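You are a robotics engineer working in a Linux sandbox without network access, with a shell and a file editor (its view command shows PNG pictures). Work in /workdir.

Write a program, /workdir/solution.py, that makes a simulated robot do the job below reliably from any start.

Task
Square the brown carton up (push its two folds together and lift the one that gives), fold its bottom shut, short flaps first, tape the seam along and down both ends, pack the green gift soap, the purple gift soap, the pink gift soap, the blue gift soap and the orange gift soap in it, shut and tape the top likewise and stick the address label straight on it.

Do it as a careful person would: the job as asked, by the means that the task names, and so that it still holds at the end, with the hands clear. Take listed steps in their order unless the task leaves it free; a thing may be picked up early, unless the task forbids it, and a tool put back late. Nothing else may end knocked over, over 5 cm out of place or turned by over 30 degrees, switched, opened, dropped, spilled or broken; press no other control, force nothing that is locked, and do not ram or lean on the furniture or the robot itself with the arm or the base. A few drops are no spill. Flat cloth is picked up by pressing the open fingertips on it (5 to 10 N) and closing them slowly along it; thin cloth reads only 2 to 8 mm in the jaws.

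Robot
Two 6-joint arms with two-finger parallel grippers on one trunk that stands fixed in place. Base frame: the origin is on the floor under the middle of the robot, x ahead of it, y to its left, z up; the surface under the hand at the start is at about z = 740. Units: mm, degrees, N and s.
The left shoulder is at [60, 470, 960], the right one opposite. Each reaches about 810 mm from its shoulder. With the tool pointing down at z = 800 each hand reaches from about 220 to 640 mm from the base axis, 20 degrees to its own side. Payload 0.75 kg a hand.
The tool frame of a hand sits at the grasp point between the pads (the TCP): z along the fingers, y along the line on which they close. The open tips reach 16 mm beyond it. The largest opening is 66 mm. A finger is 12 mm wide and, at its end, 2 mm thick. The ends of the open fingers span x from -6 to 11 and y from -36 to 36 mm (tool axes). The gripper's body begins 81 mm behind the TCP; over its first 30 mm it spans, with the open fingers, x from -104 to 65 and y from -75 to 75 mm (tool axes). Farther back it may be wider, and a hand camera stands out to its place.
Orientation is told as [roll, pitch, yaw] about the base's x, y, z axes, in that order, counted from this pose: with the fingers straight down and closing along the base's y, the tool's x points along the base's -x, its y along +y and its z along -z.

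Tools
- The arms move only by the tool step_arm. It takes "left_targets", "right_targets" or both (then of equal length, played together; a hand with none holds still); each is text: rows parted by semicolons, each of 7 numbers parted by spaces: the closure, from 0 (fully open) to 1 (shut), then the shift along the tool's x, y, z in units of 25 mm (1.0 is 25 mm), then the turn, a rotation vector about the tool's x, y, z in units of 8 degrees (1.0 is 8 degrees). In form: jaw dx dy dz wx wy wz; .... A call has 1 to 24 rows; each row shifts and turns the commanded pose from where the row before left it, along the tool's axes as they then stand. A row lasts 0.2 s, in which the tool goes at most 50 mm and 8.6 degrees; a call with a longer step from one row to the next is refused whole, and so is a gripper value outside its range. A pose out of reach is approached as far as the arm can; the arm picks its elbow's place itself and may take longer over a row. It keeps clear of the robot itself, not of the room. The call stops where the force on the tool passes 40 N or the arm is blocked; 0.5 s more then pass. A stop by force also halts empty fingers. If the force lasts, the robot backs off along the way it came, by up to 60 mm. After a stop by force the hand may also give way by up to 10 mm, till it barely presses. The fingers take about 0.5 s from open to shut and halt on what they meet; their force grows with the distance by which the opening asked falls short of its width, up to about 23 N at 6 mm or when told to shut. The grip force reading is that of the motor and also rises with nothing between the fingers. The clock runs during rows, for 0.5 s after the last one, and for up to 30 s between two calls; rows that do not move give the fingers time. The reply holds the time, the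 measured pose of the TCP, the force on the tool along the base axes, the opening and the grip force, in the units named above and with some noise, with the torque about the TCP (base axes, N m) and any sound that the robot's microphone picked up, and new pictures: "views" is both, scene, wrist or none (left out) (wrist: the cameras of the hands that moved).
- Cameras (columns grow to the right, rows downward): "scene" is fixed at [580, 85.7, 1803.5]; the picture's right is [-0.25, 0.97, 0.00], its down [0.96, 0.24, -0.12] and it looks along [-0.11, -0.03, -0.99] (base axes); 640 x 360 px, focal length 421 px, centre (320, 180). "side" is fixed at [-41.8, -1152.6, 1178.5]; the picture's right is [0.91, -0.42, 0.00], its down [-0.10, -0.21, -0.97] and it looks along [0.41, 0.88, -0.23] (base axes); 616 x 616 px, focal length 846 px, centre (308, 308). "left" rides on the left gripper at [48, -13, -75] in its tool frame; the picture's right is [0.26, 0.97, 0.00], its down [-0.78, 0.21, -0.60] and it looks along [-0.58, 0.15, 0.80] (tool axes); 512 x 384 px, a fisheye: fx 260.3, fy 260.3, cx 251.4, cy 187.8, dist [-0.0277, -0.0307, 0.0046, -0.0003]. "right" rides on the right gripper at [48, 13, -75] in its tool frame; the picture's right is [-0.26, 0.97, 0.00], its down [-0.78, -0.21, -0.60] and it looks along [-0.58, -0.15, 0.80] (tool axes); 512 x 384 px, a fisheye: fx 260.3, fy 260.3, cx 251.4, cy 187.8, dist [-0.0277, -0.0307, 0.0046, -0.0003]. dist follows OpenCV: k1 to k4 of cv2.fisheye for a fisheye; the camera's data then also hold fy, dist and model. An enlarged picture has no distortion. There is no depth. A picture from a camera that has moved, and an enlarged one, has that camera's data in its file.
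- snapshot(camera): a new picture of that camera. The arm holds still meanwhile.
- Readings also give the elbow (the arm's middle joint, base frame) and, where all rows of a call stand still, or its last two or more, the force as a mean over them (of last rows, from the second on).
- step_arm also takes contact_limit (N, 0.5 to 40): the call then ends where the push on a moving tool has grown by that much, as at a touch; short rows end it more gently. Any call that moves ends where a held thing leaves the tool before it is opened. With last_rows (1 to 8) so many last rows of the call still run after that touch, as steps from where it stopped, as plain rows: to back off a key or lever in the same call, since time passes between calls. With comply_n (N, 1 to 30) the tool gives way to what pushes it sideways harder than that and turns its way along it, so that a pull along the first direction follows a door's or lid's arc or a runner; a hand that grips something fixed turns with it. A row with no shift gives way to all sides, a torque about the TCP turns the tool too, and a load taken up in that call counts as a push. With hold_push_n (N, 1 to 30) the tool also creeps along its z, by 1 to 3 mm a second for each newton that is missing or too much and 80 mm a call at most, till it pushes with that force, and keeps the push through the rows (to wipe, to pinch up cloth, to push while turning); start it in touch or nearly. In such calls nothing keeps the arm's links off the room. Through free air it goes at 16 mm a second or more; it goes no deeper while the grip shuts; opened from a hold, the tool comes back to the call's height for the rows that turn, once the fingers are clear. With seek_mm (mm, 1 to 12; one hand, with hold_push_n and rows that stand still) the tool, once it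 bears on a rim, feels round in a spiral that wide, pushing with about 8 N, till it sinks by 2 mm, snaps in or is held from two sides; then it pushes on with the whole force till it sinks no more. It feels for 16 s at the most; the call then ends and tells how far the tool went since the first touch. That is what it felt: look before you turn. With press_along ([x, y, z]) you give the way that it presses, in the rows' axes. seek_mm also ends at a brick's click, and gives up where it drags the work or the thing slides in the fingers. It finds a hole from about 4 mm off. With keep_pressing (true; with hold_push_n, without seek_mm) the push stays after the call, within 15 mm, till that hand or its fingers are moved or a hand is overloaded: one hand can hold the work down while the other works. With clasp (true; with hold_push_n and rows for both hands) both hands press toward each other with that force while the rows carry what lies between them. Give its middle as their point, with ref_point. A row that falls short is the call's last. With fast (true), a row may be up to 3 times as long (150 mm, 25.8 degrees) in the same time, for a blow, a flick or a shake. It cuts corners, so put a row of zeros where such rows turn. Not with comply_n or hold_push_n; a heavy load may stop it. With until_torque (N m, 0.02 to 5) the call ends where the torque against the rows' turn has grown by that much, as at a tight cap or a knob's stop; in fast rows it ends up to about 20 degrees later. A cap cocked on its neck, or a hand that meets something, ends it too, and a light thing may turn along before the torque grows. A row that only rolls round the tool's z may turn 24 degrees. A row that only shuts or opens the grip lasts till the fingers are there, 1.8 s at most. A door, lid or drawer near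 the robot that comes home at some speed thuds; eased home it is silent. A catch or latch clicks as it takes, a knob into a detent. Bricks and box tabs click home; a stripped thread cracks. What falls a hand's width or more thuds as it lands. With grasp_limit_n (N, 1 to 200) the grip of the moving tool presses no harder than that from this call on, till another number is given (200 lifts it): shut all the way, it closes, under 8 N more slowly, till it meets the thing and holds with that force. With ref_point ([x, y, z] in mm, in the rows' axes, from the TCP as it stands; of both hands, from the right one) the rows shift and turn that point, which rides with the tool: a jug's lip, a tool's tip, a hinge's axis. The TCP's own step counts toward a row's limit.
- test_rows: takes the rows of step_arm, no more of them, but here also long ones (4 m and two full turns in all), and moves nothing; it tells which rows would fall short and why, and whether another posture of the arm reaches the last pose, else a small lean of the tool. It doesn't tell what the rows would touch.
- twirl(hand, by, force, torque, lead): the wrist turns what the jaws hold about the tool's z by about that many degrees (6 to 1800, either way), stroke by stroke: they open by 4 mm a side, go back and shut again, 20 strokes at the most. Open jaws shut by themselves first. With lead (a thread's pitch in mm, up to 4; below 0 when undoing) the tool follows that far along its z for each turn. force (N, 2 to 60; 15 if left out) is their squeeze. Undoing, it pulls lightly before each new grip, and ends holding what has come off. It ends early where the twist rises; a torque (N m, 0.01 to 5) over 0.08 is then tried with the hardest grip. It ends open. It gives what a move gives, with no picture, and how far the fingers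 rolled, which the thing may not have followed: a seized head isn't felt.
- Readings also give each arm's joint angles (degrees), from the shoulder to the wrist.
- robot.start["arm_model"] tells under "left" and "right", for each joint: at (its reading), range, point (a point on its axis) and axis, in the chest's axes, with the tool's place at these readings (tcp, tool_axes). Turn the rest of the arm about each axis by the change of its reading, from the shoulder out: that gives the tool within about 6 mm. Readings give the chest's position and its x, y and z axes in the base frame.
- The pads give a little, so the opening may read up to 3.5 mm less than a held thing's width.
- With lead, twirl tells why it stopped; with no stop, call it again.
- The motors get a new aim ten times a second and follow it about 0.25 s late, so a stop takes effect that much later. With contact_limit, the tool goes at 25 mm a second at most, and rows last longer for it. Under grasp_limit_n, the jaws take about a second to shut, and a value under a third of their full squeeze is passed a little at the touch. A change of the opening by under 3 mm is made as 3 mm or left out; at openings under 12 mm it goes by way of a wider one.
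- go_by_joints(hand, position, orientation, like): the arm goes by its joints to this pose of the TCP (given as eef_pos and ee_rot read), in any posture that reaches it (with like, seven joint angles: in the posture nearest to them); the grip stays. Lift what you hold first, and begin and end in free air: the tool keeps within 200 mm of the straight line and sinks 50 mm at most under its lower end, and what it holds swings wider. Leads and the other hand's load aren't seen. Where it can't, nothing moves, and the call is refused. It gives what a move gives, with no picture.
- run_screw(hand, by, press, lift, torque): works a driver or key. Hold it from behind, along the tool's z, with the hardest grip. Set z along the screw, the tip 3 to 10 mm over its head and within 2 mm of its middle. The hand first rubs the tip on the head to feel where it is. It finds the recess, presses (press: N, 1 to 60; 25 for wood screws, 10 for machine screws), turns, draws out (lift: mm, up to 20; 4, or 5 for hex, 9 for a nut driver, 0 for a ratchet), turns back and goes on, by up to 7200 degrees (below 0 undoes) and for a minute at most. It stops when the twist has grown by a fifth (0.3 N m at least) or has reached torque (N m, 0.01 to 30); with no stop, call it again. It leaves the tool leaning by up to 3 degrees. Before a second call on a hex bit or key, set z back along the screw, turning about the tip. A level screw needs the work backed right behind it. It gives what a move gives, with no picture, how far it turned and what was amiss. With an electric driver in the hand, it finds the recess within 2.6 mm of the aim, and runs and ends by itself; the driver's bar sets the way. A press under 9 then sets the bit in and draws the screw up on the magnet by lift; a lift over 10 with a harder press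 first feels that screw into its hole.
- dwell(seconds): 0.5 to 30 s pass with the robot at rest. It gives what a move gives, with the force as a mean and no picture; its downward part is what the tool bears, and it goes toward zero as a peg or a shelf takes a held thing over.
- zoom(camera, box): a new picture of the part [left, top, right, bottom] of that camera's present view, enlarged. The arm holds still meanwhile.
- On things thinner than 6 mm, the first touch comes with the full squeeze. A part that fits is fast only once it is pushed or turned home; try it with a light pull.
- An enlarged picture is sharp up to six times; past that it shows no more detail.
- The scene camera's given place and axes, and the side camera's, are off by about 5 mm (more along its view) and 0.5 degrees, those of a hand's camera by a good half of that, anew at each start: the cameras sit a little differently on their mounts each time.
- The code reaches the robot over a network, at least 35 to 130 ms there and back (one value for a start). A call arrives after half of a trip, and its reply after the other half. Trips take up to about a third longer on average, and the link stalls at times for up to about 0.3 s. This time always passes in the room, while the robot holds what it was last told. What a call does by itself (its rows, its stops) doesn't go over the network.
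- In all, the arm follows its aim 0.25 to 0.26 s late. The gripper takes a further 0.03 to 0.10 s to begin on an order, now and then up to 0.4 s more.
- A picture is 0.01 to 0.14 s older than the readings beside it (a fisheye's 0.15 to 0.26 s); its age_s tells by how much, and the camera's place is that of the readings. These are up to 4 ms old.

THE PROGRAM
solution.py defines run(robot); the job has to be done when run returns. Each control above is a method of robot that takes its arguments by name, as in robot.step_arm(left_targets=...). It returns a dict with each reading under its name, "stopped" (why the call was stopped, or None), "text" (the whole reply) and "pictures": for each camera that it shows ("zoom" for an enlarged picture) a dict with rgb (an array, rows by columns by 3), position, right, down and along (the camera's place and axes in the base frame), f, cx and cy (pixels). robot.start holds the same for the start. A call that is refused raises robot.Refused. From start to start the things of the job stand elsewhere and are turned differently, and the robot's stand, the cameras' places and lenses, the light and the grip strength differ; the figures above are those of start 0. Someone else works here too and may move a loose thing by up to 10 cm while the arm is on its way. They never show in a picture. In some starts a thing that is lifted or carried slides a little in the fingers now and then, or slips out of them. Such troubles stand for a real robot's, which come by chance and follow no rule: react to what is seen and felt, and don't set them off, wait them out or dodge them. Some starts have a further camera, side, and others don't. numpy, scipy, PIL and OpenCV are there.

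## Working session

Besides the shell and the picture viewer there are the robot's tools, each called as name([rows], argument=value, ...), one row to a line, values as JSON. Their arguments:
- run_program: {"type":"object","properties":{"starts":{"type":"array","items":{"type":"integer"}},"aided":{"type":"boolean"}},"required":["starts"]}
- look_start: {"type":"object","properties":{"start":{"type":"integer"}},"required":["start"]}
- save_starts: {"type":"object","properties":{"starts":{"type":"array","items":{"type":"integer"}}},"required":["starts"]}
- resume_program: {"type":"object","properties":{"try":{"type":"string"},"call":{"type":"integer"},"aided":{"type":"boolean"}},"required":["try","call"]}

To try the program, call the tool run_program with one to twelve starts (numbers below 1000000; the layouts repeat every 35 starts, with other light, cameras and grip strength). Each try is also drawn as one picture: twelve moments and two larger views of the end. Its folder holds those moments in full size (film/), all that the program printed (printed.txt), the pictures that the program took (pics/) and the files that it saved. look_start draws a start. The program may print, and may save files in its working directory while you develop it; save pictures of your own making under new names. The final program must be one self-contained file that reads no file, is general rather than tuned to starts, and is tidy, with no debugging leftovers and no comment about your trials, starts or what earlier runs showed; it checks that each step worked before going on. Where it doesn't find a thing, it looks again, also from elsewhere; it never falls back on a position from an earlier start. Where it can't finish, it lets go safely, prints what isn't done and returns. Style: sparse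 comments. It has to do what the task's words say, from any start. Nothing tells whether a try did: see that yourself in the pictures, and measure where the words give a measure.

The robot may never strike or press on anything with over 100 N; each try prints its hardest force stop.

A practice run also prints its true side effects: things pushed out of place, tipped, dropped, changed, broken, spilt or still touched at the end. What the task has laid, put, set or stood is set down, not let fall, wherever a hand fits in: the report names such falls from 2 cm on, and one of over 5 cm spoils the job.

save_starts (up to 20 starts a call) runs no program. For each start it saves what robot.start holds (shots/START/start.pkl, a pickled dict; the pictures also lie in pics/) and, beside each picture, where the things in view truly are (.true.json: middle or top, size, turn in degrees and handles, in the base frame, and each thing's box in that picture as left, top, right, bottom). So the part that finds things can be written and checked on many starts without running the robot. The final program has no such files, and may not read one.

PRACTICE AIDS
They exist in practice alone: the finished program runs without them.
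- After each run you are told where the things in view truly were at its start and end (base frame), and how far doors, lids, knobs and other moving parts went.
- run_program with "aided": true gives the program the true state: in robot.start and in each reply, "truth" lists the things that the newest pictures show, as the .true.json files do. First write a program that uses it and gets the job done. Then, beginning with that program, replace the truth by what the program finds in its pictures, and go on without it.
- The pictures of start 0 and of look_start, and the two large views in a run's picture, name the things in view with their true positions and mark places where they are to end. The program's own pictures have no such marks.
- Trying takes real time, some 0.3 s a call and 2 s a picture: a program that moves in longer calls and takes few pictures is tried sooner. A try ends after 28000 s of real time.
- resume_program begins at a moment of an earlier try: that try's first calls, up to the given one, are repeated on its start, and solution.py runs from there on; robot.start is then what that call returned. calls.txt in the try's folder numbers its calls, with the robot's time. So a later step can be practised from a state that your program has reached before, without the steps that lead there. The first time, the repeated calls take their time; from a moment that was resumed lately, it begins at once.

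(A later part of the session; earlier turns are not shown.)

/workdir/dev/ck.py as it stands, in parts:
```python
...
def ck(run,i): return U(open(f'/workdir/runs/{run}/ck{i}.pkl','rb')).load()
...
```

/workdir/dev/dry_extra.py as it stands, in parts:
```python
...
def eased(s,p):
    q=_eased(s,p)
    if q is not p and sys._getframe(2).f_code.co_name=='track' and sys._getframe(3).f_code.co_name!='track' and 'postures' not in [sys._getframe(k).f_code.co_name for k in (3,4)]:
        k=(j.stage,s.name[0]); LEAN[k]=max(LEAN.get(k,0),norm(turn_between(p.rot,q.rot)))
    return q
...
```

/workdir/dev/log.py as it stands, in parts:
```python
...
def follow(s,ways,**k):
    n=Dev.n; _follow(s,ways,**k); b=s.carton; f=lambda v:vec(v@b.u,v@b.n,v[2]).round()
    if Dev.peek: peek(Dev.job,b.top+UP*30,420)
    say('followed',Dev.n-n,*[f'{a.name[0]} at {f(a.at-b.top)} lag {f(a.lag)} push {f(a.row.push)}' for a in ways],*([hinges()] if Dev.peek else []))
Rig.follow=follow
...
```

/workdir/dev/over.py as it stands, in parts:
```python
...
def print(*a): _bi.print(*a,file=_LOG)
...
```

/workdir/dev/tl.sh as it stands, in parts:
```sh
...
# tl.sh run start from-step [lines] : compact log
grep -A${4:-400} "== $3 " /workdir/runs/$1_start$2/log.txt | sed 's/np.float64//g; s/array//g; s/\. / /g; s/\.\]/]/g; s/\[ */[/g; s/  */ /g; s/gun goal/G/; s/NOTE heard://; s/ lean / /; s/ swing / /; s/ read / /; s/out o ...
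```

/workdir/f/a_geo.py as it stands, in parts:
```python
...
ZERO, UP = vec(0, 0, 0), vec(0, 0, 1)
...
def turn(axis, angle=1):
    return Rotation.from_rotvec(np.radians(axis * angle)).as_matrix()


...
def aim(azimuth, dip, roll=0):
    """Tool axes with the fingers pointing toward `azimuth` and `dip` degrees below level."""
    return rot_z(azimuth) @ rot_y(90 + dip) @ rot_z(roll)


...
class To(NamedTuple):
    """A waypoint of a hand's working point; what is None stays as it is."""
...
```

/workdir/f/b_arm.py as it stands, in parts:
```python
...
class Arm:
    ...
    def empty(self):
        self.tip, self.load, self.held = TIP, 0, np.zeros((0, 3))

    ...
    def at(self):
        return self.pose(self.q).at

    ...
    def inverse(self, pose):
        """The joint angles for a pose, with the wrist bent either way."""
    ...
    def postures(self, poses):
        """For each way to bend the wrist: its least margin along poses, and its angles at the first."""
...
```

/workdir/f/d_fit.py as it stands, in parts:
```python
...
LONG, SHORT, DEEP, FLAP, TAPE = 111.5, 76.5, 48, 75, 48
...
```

View /workdir/v/a.png

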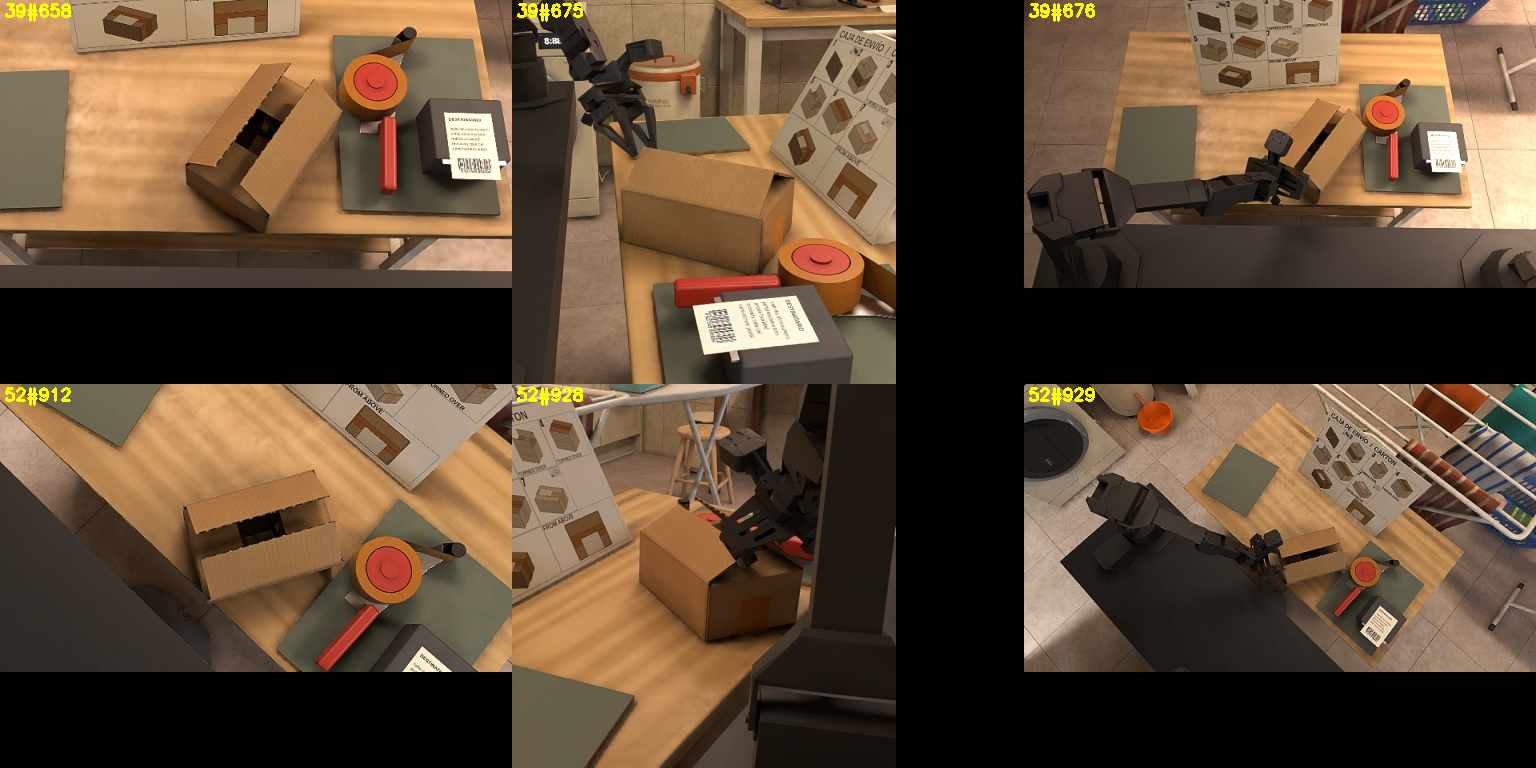

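```bash
cd /workdir && for d in runs/126_start{36,37,45,97} runs/128_start{39,52,40,46,49,56,69,99}; do echo "${d##*/}: $(grep -m1 ' zero' $d/log.txt | dev/cl 46 | cut -d' ' -f3-) $(sed -n '/== 5 /,/== 6 /p' $d/log.txt | grep -m1 followed | dev/cl | cut -d' ' -f3-)"; sed -n '/== 15 /,/== 16 /p' $d/log.txt | grep -E "followed|look" | dev/cl 200 | sed 's/#[0-9]* //; s/followed//; s/true-est.*t\[/t[/; s/look standi//' | tr '\n' ';' ; echo; done
```

```text
126_start36: [-0.8 0.1 0.1 -1.5 3.4 -1.8] [-0.2 -0 6 l at [91 -1 9] lag [1 1 -4] push [4 2 -8]
 3 l at [22 101 48] lag [-2 6 0] push [-1 1 2]; 17 l at [71 -7 -5] lag [3 -3 -6] push [1 -1 -14] r at [-53 -10 -14] lag [-3 0 -0] push [-0 0 -4]; 6 r at [-29 -10 -19] lag [-5 0 1] push [-0 2 -6]; 18 l at [47 33 17] lag [3 -3 -1] push [7 3 -3]; 4 l at [51 28 10] lag [-1 1 -6] push [7 3 -9]; 12 r at [19 -27 8] lag [1 -2 -3] push [-0 1 -13]; [387 -102 42 93 85 85 54 49] moved [19 2 -8] t[88 88 51 53];
126_start37: [0.1 -0.1 -0.1 1.1 0.1 -0.7] [-0.1 0  6 l at [92 -1 8] lag [0 1 -3] push [-1 1 -10]
 3 l at [22 104 47] lag [-2 4 1] push [1 1 -3]; 15 l at [73 -10 -7] lag [1 0 -3] push [-2 -1 -10] r at [-51 -10 -14] lag [-5 -0 0] push [1 2 -6]; 3 r at [-34 -11 -18] lag [0 1 -0] push [1 3 -7]; 17 l at [50 26 19] lag [-0 4 -3] push [-1 -1 -4]; 2 l at [51 26 7] lag [-1 2 -2] push [-0 -1 -5]; 11 r at [20 -28 7] lag [0 -1 -3] push [-0 -4 -7]; [393 -89 43 91 85 85 49 54] moved [7 5 -7] t[88 88 51 52];
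126_start45: [0.4 -0.2 -0 -1.6 -0.3 0.2] [1.5 -0.2 7 l at [92 -0 8] lag [0 0 -3] push [3 3 -9]
 3 l at [21 105 47] lag [-1 2 0] push [0 1 -2]; 15 l at [72 -9 -7] lag [2 -1 -4] push [1 0 -5] r at [-57 -11 -14] lag [1 1 -0] push [-1 -3 -2]; 6 r at [-19 -11 -19] lag [-15 1 1] push [-2 0 -9]; 19 l at [52 26 13] lag [-2 3 3] push [5 1 -4]; 2 l at [51 27 8] lag [-1 2 -4] push [6 2 -1]; 15 r at [20 -26 10] lag [0 -3 -6] push [0 -3 -13]; [407 -93 43 91 85 85 53 48] moved [17 10 -8] t[88 88 52 53];
126_start97: [0.4 -0.2 -0.1 0.3 -0.8 3.2] [0.7 -0. 6 l at [91 -0 9] lag [1 0 -4] push [2 2 -10]
 3 l at [20 104 50] lag [-0 3 -2] push [2 2 -2]; 17 l at [70 -11 -5] lag [3 1 -6] push [5 1 -10] r at [-53 -9 -14] lag [-3 -1 0] push [-1 1 -3]; 6 r at [-27 -12 -18] lag [-7 2 0] push [-1 2 -6]; 18 l at [50 27 15] lag [-0 2 1] push [4 2 -5]; 4 l at [49 29 10] lag [1 -0 -6] push [5 2 -8]; 13 r at [19 -27 9] lag [1 -1 -5] push [-0 -3 -13]; [385 -95 44 91 85 85 53 48] moved [16 6 -9] t[88 88 52 52];
128_start39: [-0.4 -0 0.1 0.7 0.2 -2.7] [1 0 -0 -2 5 l at [90 -1 10] lag [2 1 -5] push [3 1 -5]
 [393 -37 58 91 -2 -1 -20 -31] moved [-2 -1 1] t[0 1 -27 -18]; 21 l at [71 -10 6] lag [3 -0 -16] push [-3 -3 -16] r at [-55 -12 -16] lag [-1 2 2] push [1 0 -3]; 6 r at [-40 -10 -17] lag [6 0 -1] push [3 -2 -1]; 20 l at [53 25 27] lag [-3 5 -11] push [-3 -5 -16]; 6 l at [49 28 17] lag [1 1 -12] push [-3 -3 -16]; 11 r at [18 -29 8] lag [2 -0 -4] push [-1 -1 -9]; [386 -49 56 91 85 85 38 53] moved [-7 -12 -1] t[87 88 51 42];
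128_start52: [-0.2 -0.2 0.3 1.5 -1.3 -0.1] [0.8 0. 6 l at [92 0 8] lag [0 -0 -3] push [1 1 -9]
 [393 -20 59 89 -1 0 -20 -32] moved [-1 0 0] t[1 1 -29 -18]; 21 l at [72 -10 7] lag [2 -0 -18] push [-4 -2 -16] r at [-56 -11 -16] lag [-0 1 3] push [-1 1 -5]; 6 r at [-41 -11 -17] lag [7 1 -1] push [4 1 -3]; 21 l at [54 28 24] lag [-4 2 -8] push [-3 -3 -17]; 6 l at [55 27 8] lag [-5 2 -3] push [-4 -0 -16]; 10 r at [22 -26 7] lag [-2 -3 -3] push [1 1 -4]; [385 -31 59 89 85 85 46 48] moved [-8 -11 0] t[88 88 51 47];
128_start40: [1.7 -0.1 -0.1 -3.4 1.3 -1.8] [0.4 -0 6 l at [91 -1 7] lag [1 1 -2] push [3 1 -6]
 [410 -77 51 92 -3 0 -19 -29] moved [-1 1 1] t[0 0 -26 -17]; 18 l at [72 -9 -6] lag [2 -1 -4] push [0 -1 -9] r at [-56 -11 -13] lag [-0 1 -0] push [0 2 -5]; 2 r at [-36 -11 -16] lag [2 1 -2] push [0 2 -6]; 12 l at [51 27 18] lag [-1 2 -2] push [4 -4 -5]; 4 l at [49 28 9] lag [1 0 -5] push [1 -0 -3]; 11 r at [18 -28 8] lag [2 -1 -4] push [-1 1 -8]; [415 -78 50 92 85 85 50 48] moved [5 -1 -1] t[89 89 52 50];
128_start46: [2.8 -0.1 -0.1 -4.1 -3.1 2.2] [-1 -0. 7 l at [91 -0 9] lag [1 0 -4] push [1 -0 -10]
 [419 -37 56 90 -2 8 -18 -29] moved [0 3 1] t[0 1 -27 -15]; 21 l at [181 -145 22] lag [-108 135 -33] push [-9 7 -18] r at [-54 -10 -11] lag [-2 -0 -3] push [1 2 -4]; 6 r at [-33 -11 -11] lag [-1 1 -7] push [5 1 -17]; 24 l at [113 -102 47] lag [-63 132 -31] push [6 19 -4]; [349 10 59 90 -2 15 -17 -30] moved [-70 47 3] t[0 1 -27 -15]; 19 l at [70 -12 -5] lag [4 2 -5] push [4 1 -7] r at [-58 -10 -14] lag [2 0 1] push [-1 -1 -6]; 6 r at [-22 -12 -21] lag [-12 2 3] push [-1 2 -7]; 11 l at [50 25 17] lag [0 4 -1] push [-2 -2 -5]; 4 l at [48 28 10] lag [2 1 -5] push [2 1 -10]; 11 r at [20 -27 8] lag [-0 -1 -4] push [-0 -1 -9]; [355 7 57 90 85 85 50 51] moved [6 -3 -2] t[88 88 51 52];
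128_start49: [-0.5 -0 0 1.5 -0.9 0.9] [-0.1 -0.2 0 5 l at [91 0 9] lag [1 -0 -4] push [3 -1 -6]
 [426 -37 54 90 -3 0 -18 -29] moved [1 1 0] t[-0 0 -29 -17]; 21 l at [75 -7 7] lag [-1 -3 -18] push [-4 0 -17] r at [-58 -10 -14] lag [2 0 -0] push [-0 0 -7]; 6 r at [-44 -12 -18] lag [10 2 -0] push [5 3 -11]; 23 l at [65 12 24] lag [-15 18 -8] push [-5 0 -16]; 6 l at [57 25 13] lag [-7 4 -9] push [-4 -2 -15]; [427 -46 58 89 88 94 40 -3] moved [1 -9 4] t[83 88 -22 39]; 4 l at [46 36 32] lag [4 -2 -2] push [5 1 -1]; 4 l at [51 26 6] lag [-1 3 -1] push [8 4 -3]; 11 r at [19 -28 9] lag [1 -1 -4] push [-1 -1 -7]; [434 -53 55 89 85 85 47 53] moved [7 -6 -3] t[89 88 51 49];
128_start56: [0.4 -0.2 -0.4 -0.2 -0.1 -0.9] [-0.8  6 l at [91 -1 10] lag [1 1 -5] push [-2 -1 -11]
 [384 -68 54 89 -3 4 -21 -29] moved [0 0 0] t[0 1 -26 -18]; 18 l at [70 -11 -4] lag [3 1 -7] push [4 1 -11] r at [-55 -11 -14] lag [-1 1 1] push [1 -0 -3]; 2 r at [-32 -10 -18] lag [-2 -0 -0] push [1 0 -3]; 12 l at [51 26 15] lag [-1 4 1] push [-2 -2 -6]; 4 l at [49 26 11] lag [1 3 -7] push [0 -0 -11]; 11 r at [20 -27 7] lag [-0 -2 -3] push [0 3 -9]; [389 -70 53 89 85 85 52 49] moved [5 -1 -2] t[88 88 51 52];
128_start69: [0.4 -0 0 -1.9 2.3 -0.7] [2.1 -0.2 0  6 l at [91 1 8] lag [1 -1 -3] push [3 1 -8]
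 [368 -95 53 92 -3 0 -17 -28] moved [1 1 1] t[0 1 -26 -16]; 19 l at [72 -8 -5] lag [2 -2 -5] push [-0 -2 -11] r at [-54 -10 -14] lag [-2 -0 0] push [1 -1 -1]; 4 r at [-28 -12 -18] lag [-6 2 -0] push [-1 3 -2]; 12 l at [49 27 20] lag [1 3 -4] push [1 -3 -6]; 4 l at [51 27 9] lag [-1 2 -4] push [-0 -0 -13]; 10 r at [21 -27 9] lag [-1 -2 -4] push [1 2 -10]; [369 -98 52 92 85 85 47 55] moved [1 -3 -2] t[88 88 51 50];
128_start99: [-1 -0.4 -0 1.3 1.4 1 ] [0 -0.1 0.1 1 6 l at [91 -1 10] lag [1 1 -5] push [3 2 -6]
 [374 -97 53 91 4 0 -20 -30] moved [0 1 1] t[0 1 -26 -18]; 15 l at [71 -7 -6] lag [3 -3 -5] push [3 1 -9] r at [-55 -9 -14] lag [-1 -1 -0] push [-1 0 -6]; 5 r at [-29 -11 -17] lag [-5 1 -1] push [-1 2 -5]; 13 l at [51 25 17] lag [-1 4 -0] push [3 -2 -11]; 4 l at [50 27 8] lag [-0 2 -4] push [5 2 -8]; 10 r at [20 -27 7] lag [-0 -2 -3] push [-0 -3 -3]; [383 -102 51 91 85 85 49 49] moved [9 -5 -2] t[88 88 51 50];
```

```bash
cd /workdir/dev && cat ck.py; cat ld.py | head -30; sed -n 660,676p ../runs/128_start39/calls.txt | cut -c1-200
```

```text
from ld import *
import os
G=code(*sorted(f for f in os.listdir('/workdir/f') if f.endswith('.py'))); globals().update(G)
class U(pickle.Unpickler):
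    def persistent_load(s,i): return None if i=='robot' else G[i]
def ck(run,i): return U(open(f'/workdir/runs/{run}/ck{i}.pkl','rb')).load()
def hand_picture(job,d):
    arm=getattr(job,d['camera']); z=arm.zero; arm.zero=0*z; s=arm.side
    import json
    ax=np.array([d[k] for k in('right','down','along')],float)
    return ax
def truth(d): return {t['name'].replace('brown carton ',''):t for t in d['truth'] or []}
import sys,glob,pickle,numpy as np,cv2
def code(*names):
    G={}
    exec(compile(''.join(open('/workdir/f/'+n).read() for n in names),'sol','exec'),G); return G
def shot(f):
    d=pickle.load(open(f,'rb')); d['rgb']=cv2.imdecode(d['png'],1)[...,::-1].copy(); d['file']=f; return d
def sheet(ims,cols,out='/workdir/v/a.png'):
    h=max(i.shape[0] for i in ims); w=max(i.shape[1] for i in ims); ims=[cv2.copyMakeBorder(i,0,h-i.shape[0],0,w-i.shape[1],0) for i in ims]
    while len(ims)%cols: ims.append(ims[0]*0)
    cv2.imwrite(out,np.vstack([np.hstack(ims[i:i+cols]) for i in range(0,len(ims),cols)])[...,::-1])
np.set_printoptions(precision=1,suppress=True,linewidth=170)
def old(run,n):
    import json
    f=f'/workdir/runs/{run}_start20/pics/{n:03d}_zoom'; d=json.load(open(f+'.json')); d['rgb']=cv2.imread(f+'.png')[...,::-1].copy(); return d
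def draw(G,pic,quads,im=None,col=(0,255,255),txt=None):
    im=pic.rgb.copy() if im is None else im; E=G['Edges'].__new__(G['Edges']); E.picture=pic
    a,b,t=E.visible(quads); c=quads.reshape(-1,3)
    for p in pic.pixel(c[a]+(c[b]-c[a])*t): cv2.circle(im,(int(round(p[0])),int(round(p[1]))),1,col,-1)
    if txt: cv2.putText(im,txt,(102,16),0,.55,(255,255,0),2)
    return im
def overviews():
    import json
    O={}
    for s in (30,5,13,22):
        f=f'/workdir/runs/104_start{s}/pics/'; n=sorted(glob.glob(f+'*scene.png'))[1][:-4]; d=json.load(open(n+'.json')); d['rgb']=cv2.imread(n+'.png')[...,::-1].copy(); O[s]=d
    for r in sorted(glob.glob('/workdir/runs/1*_start*')):
        for f in sorted(glob.glob(r+'/shot/000*.pkl')):
            d=shot(f)
            if d['camera']=='scene' and d['f']<500: O[int(r.split('start')[1])]=d; break
    return O
660 1112.8 s step_arm
661 1113.5 s step_arm
662 1114.5 s step_arm
663 1115.5 s step_arm
664 1116.5 s step_arm
665 1118.2 s step_arm
666 1119.2 s step_arm
667 1120.2 s step_arm
668 1121.0 s step_arm
669 1122.2 s step_arm
670 1123.1 s step_arm
671 1123.9 s step_arm
672 1124.6 s step_arm
673 1126.2 s step_arm
674 1127.9 s step_arm
675 1128.0 s zoom
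676 1128.1 s snapshot
```

```bash
cd /workdir/dev && cat > t_q.py <<'E'
from ck import *
for s in (39,52,49,46,40,56,69,99):
    out=[]
    for i in (15,16):
        n,off,j=ck(f'128_start{s}',i); out+=[j.left.q.round(),j.right.q.round()]
    box=j.carton; a=j.left; a.empty()
    print(s,*out,'hold',[(round(m),q.round()) for m,q in a.postures([To(box.at(92,0,z),aim(box.angle-90,48),0) for z in (0,70)])])
E
python3 t_q.py | ./cl 300
```

```text
39 [-51 -46 123 9 78 -69] [-49 -45 121 25 47 39] [-54 -25 128 93 32 -113] [-51 -45 123 74 43 -106] hold [(43, ([72., 27., 106., -67., 26., 96])), (43, ([72., 27., 106., 113., -27., -84]))]
52 [-48 -44 121 7 77 -69] [-50 -45 122 27 48 32] [-52 -18 126 95 32 -120] [-50 -45 122 73 42 -107] hold [(44, ([72., 26., 108., -69., 30., 98])), (44, ([72., 26., 108., 111., -27., -82]))]
49 [-49 -45 123 8 82 -76] [-50 -44 122 25 50 33] [-49 -45 122 64 32 -88] [-50 -45 122 68 46 -104] hold [(40, ([65., 30., 101., -63., 23., 82])), (40, ([65., 30., 101., 117., -22., -98]))]
46 [-51 -46 123 14 84 -77] [-50 -45 122 26 46 35] [-51 -45 122 84 32 -104] [-50 -45 122 74 33 -99] hold [(51, ([71., 19., 121., -74., 29., 107])), (46, ([71., 19., 121., 106., -23., -73]))]
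40 [-49 -45 123 13 80 -72] [-50 -45 122 26 46 34] [-50 -45 122 65 36 -84] [-51 -44 122 75 39 -108] hold [(37, ([64., 30., 100., -55., 19., 78])), (31, ([64., 30., 100., 125., -21., -102]))]
56 [-49 -45 123 9 81 -69] [-50 -45 122 23 47 35] [-50 -45 123 68 30 -88] [-49 -45 122 72 40 -107] hold [(41, ([70., 29., 103., -63., 24., 88])), (41, ([70., 29., 103., 117., -24., -92]))]
69 [-51 -45 121 11 80 -67] [-50 -45 122 27 47 40] [-51 -45 122 67 28 -84] [-49 -45 122 79 40 -108] hold [(39, ([73., 31., 98., -57., 24., 85])), (38, ([73., 31., 98., 123., -29., -95]))]
99 [-49 -45 122 8 79 -68] [-49 -45 122 22 47 38] [-48 -45 121 60 29 -82] [-50 -45 122 75 42 -112] hold [(38, ([73., 32., 96., -59., 24., 79])), (38, ([73., 32., 96., 121., -27., -101]))]
```

```bash
cd /workdir/dev && grep -h "out of reach" ../runs/12[468]_*/log.txt -H | sed 's/.*runs.//; s/.log.txt//; s/NOTE//; s/out of reach, approached as far as the arm can//' | cut -c1-150; cat > t_q.py <<'E'
from ck import *
for s in (39,52,53,63,40,69):
    n,off,j=ck(f'128_start{s}',15); box=j.carton; a=j.right; a.tip=ZERO
    def pose(out,length=44,along=75,dip=88):
        sw=turn(box.u,-out); return To(box.at(along,-SHORT,-2)+sw@UP*length, sw@aim(box.angle-90,dip))
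    print(s,box.state[:3].round(),*[a.inverse(a.eased(pose(o)))[0].round() for o in (0,29,47)],a.inverse(pose(29,115))[0].round())
E
python3 t_q.py | ./cl 300; sed -n 556,561p ../runs/128_start39/calls.txt
```

```text
124_start50:#996  right hand : row 1 (row 1: the arm would meet the robot's body; short by 16.0 mm and 0.0 degrees)
126_start37:#146  left hand : row 5 (row 5: the arm would meet the robot's body; short by 8.0 mm and 0.0 degrees)
126_start37:#147  left hand : row 1 (row 1: the arm would meet the robot's body; short by 4.0 mm and 0.0 degrees)
126_start69:#231  left hand : row 1 (row 1: the arm would meet the robot's body; short by 4.0 mm and 1.0 degrees)
126_start69:#242  left hand : row 1 (row 1: the arm would meet the robot's body; short by 3.0 mm and 1.0 degrees)
126_start69:#374  left hand : row 6 (row 6: the arm would meet the robot's body; short by 15.0 mm and 0.0 degrees)
126_start97:#89  left hand : row 1 (row 1: the arm would meet the robot's body; short by 4.0 mm and 1.0 degrees)
126_start97:#138  left hand : row 5 (row 5: the arm would meet the robot's body; short by 8.0 mm and 0.0 degrees)
126_start97:#945  right hand : row 8 (row 8: the arm would meet the robot's body; short by 4.0 mm and 1.0 degrees)
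126_start97:#948  right hand : row 1 (row 1: the arm would meet the robot's body; short by 14.0 mm and 0.0 degrees)
126_start99:#97  left hand : row 1 (row 1: the arm would meet the robot's body; short by 9.0 mm and 1.0 degrees)
126_start99:#109  left hand : row 1 (row 1: the arm would meet the robot's body; short by 4.0 mm and 0.0 degrees)
126_start99:#172  left hand : row 6 (row 6: the arm would meet the robot's body; short by 4.0 mm and 0.0 degrees)
128_start39:#559  right hand : row 4 (row 4: the arm can't take that pose from this posture; short by 3.0 mm and 2.0 degre
128_start46:#556  right hand : row 12 (row 12: joint 4 at its end (1 is at the shoulder); short by 22.0 mm and 3.0 degrees
128_start46:#868  right hand : row 4 (row 4: the arm would meet the robot's body; short by 4.0 mm and 1.0 degrees)
128_start46:#871  right hand : row 1 (row 1: the arm would meet the robot's body; short by 17.0 mm and 0.0 degrees)
128_start49:#887  right hand : row 4 (row 4: the arm can't take that pose from this posture; short by 7.0 mm and 3.0 degre
128_start52:#814  right hand : row 3 (row 3: the arm can't take that pose from this posture; short by 5.0 mm and 3.0 degre
128_start63:#596  right hand : row 16 (row 16: joint 4 at its end (1 is at the shoulder); short by 21.0 mm and 3.0 degrees
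128_start99:#195  left hand : row 1 (row 1: the arm would meet the robot's body; short by 7.0 mm and 1.0 degrees)
128_start99:#293  left hand : row 2 (row 2: the arm would meet the robot's body; short by 8.0 mm and 0.0 degrees)
128_start99:#334  left hand : row 4 (row 4: the arm would meet the robot's body; short by 4.0 mm and 1.0 degrees)
39 [394 -36 57] [61 28 85 -0 67 95] [62 13 117 -12 22 108] [64 11 133 -142 14 -120] [63 0 120 -8 32 105]
52 [393 -20 59] [62 30 82 0 69 90] [63 14 115 -8 23 100] [63 13 131 -148 12 -119] [63 2 118 -6 32 97]
53 [375 -80 58] [59 20 99 1 62 88] [60 5 129 -10 19 100] [61 5 143 -154 17 -114] [60 -8 131 -5 31 96]
63 [415 -100 51] [56 23 95 -2 62 93] [58 8 125 -16 18 108] [60 7 140 -149 15 -118] [59 -6 128 -11 30 103]
40 [410 -78 50] [58 25 90 -1 63 97] [61 10 122 -19 19 116] [63 9 136 -134 14 -127] [62 -3 124 -14 30 111]
69 [367 -95 52] [60 19 101 1 61 102] [63 4 130 -22 21 127] [67 5 144 -130 20 -122] [65 -9 131 -14 33 120]
556 960.7 s step_arm
557 964.5 s step_arm
558 967.1 s dwell
559 968.7 s step_arm
560 969.8 s dwell
561 972.0 s step_arm
```

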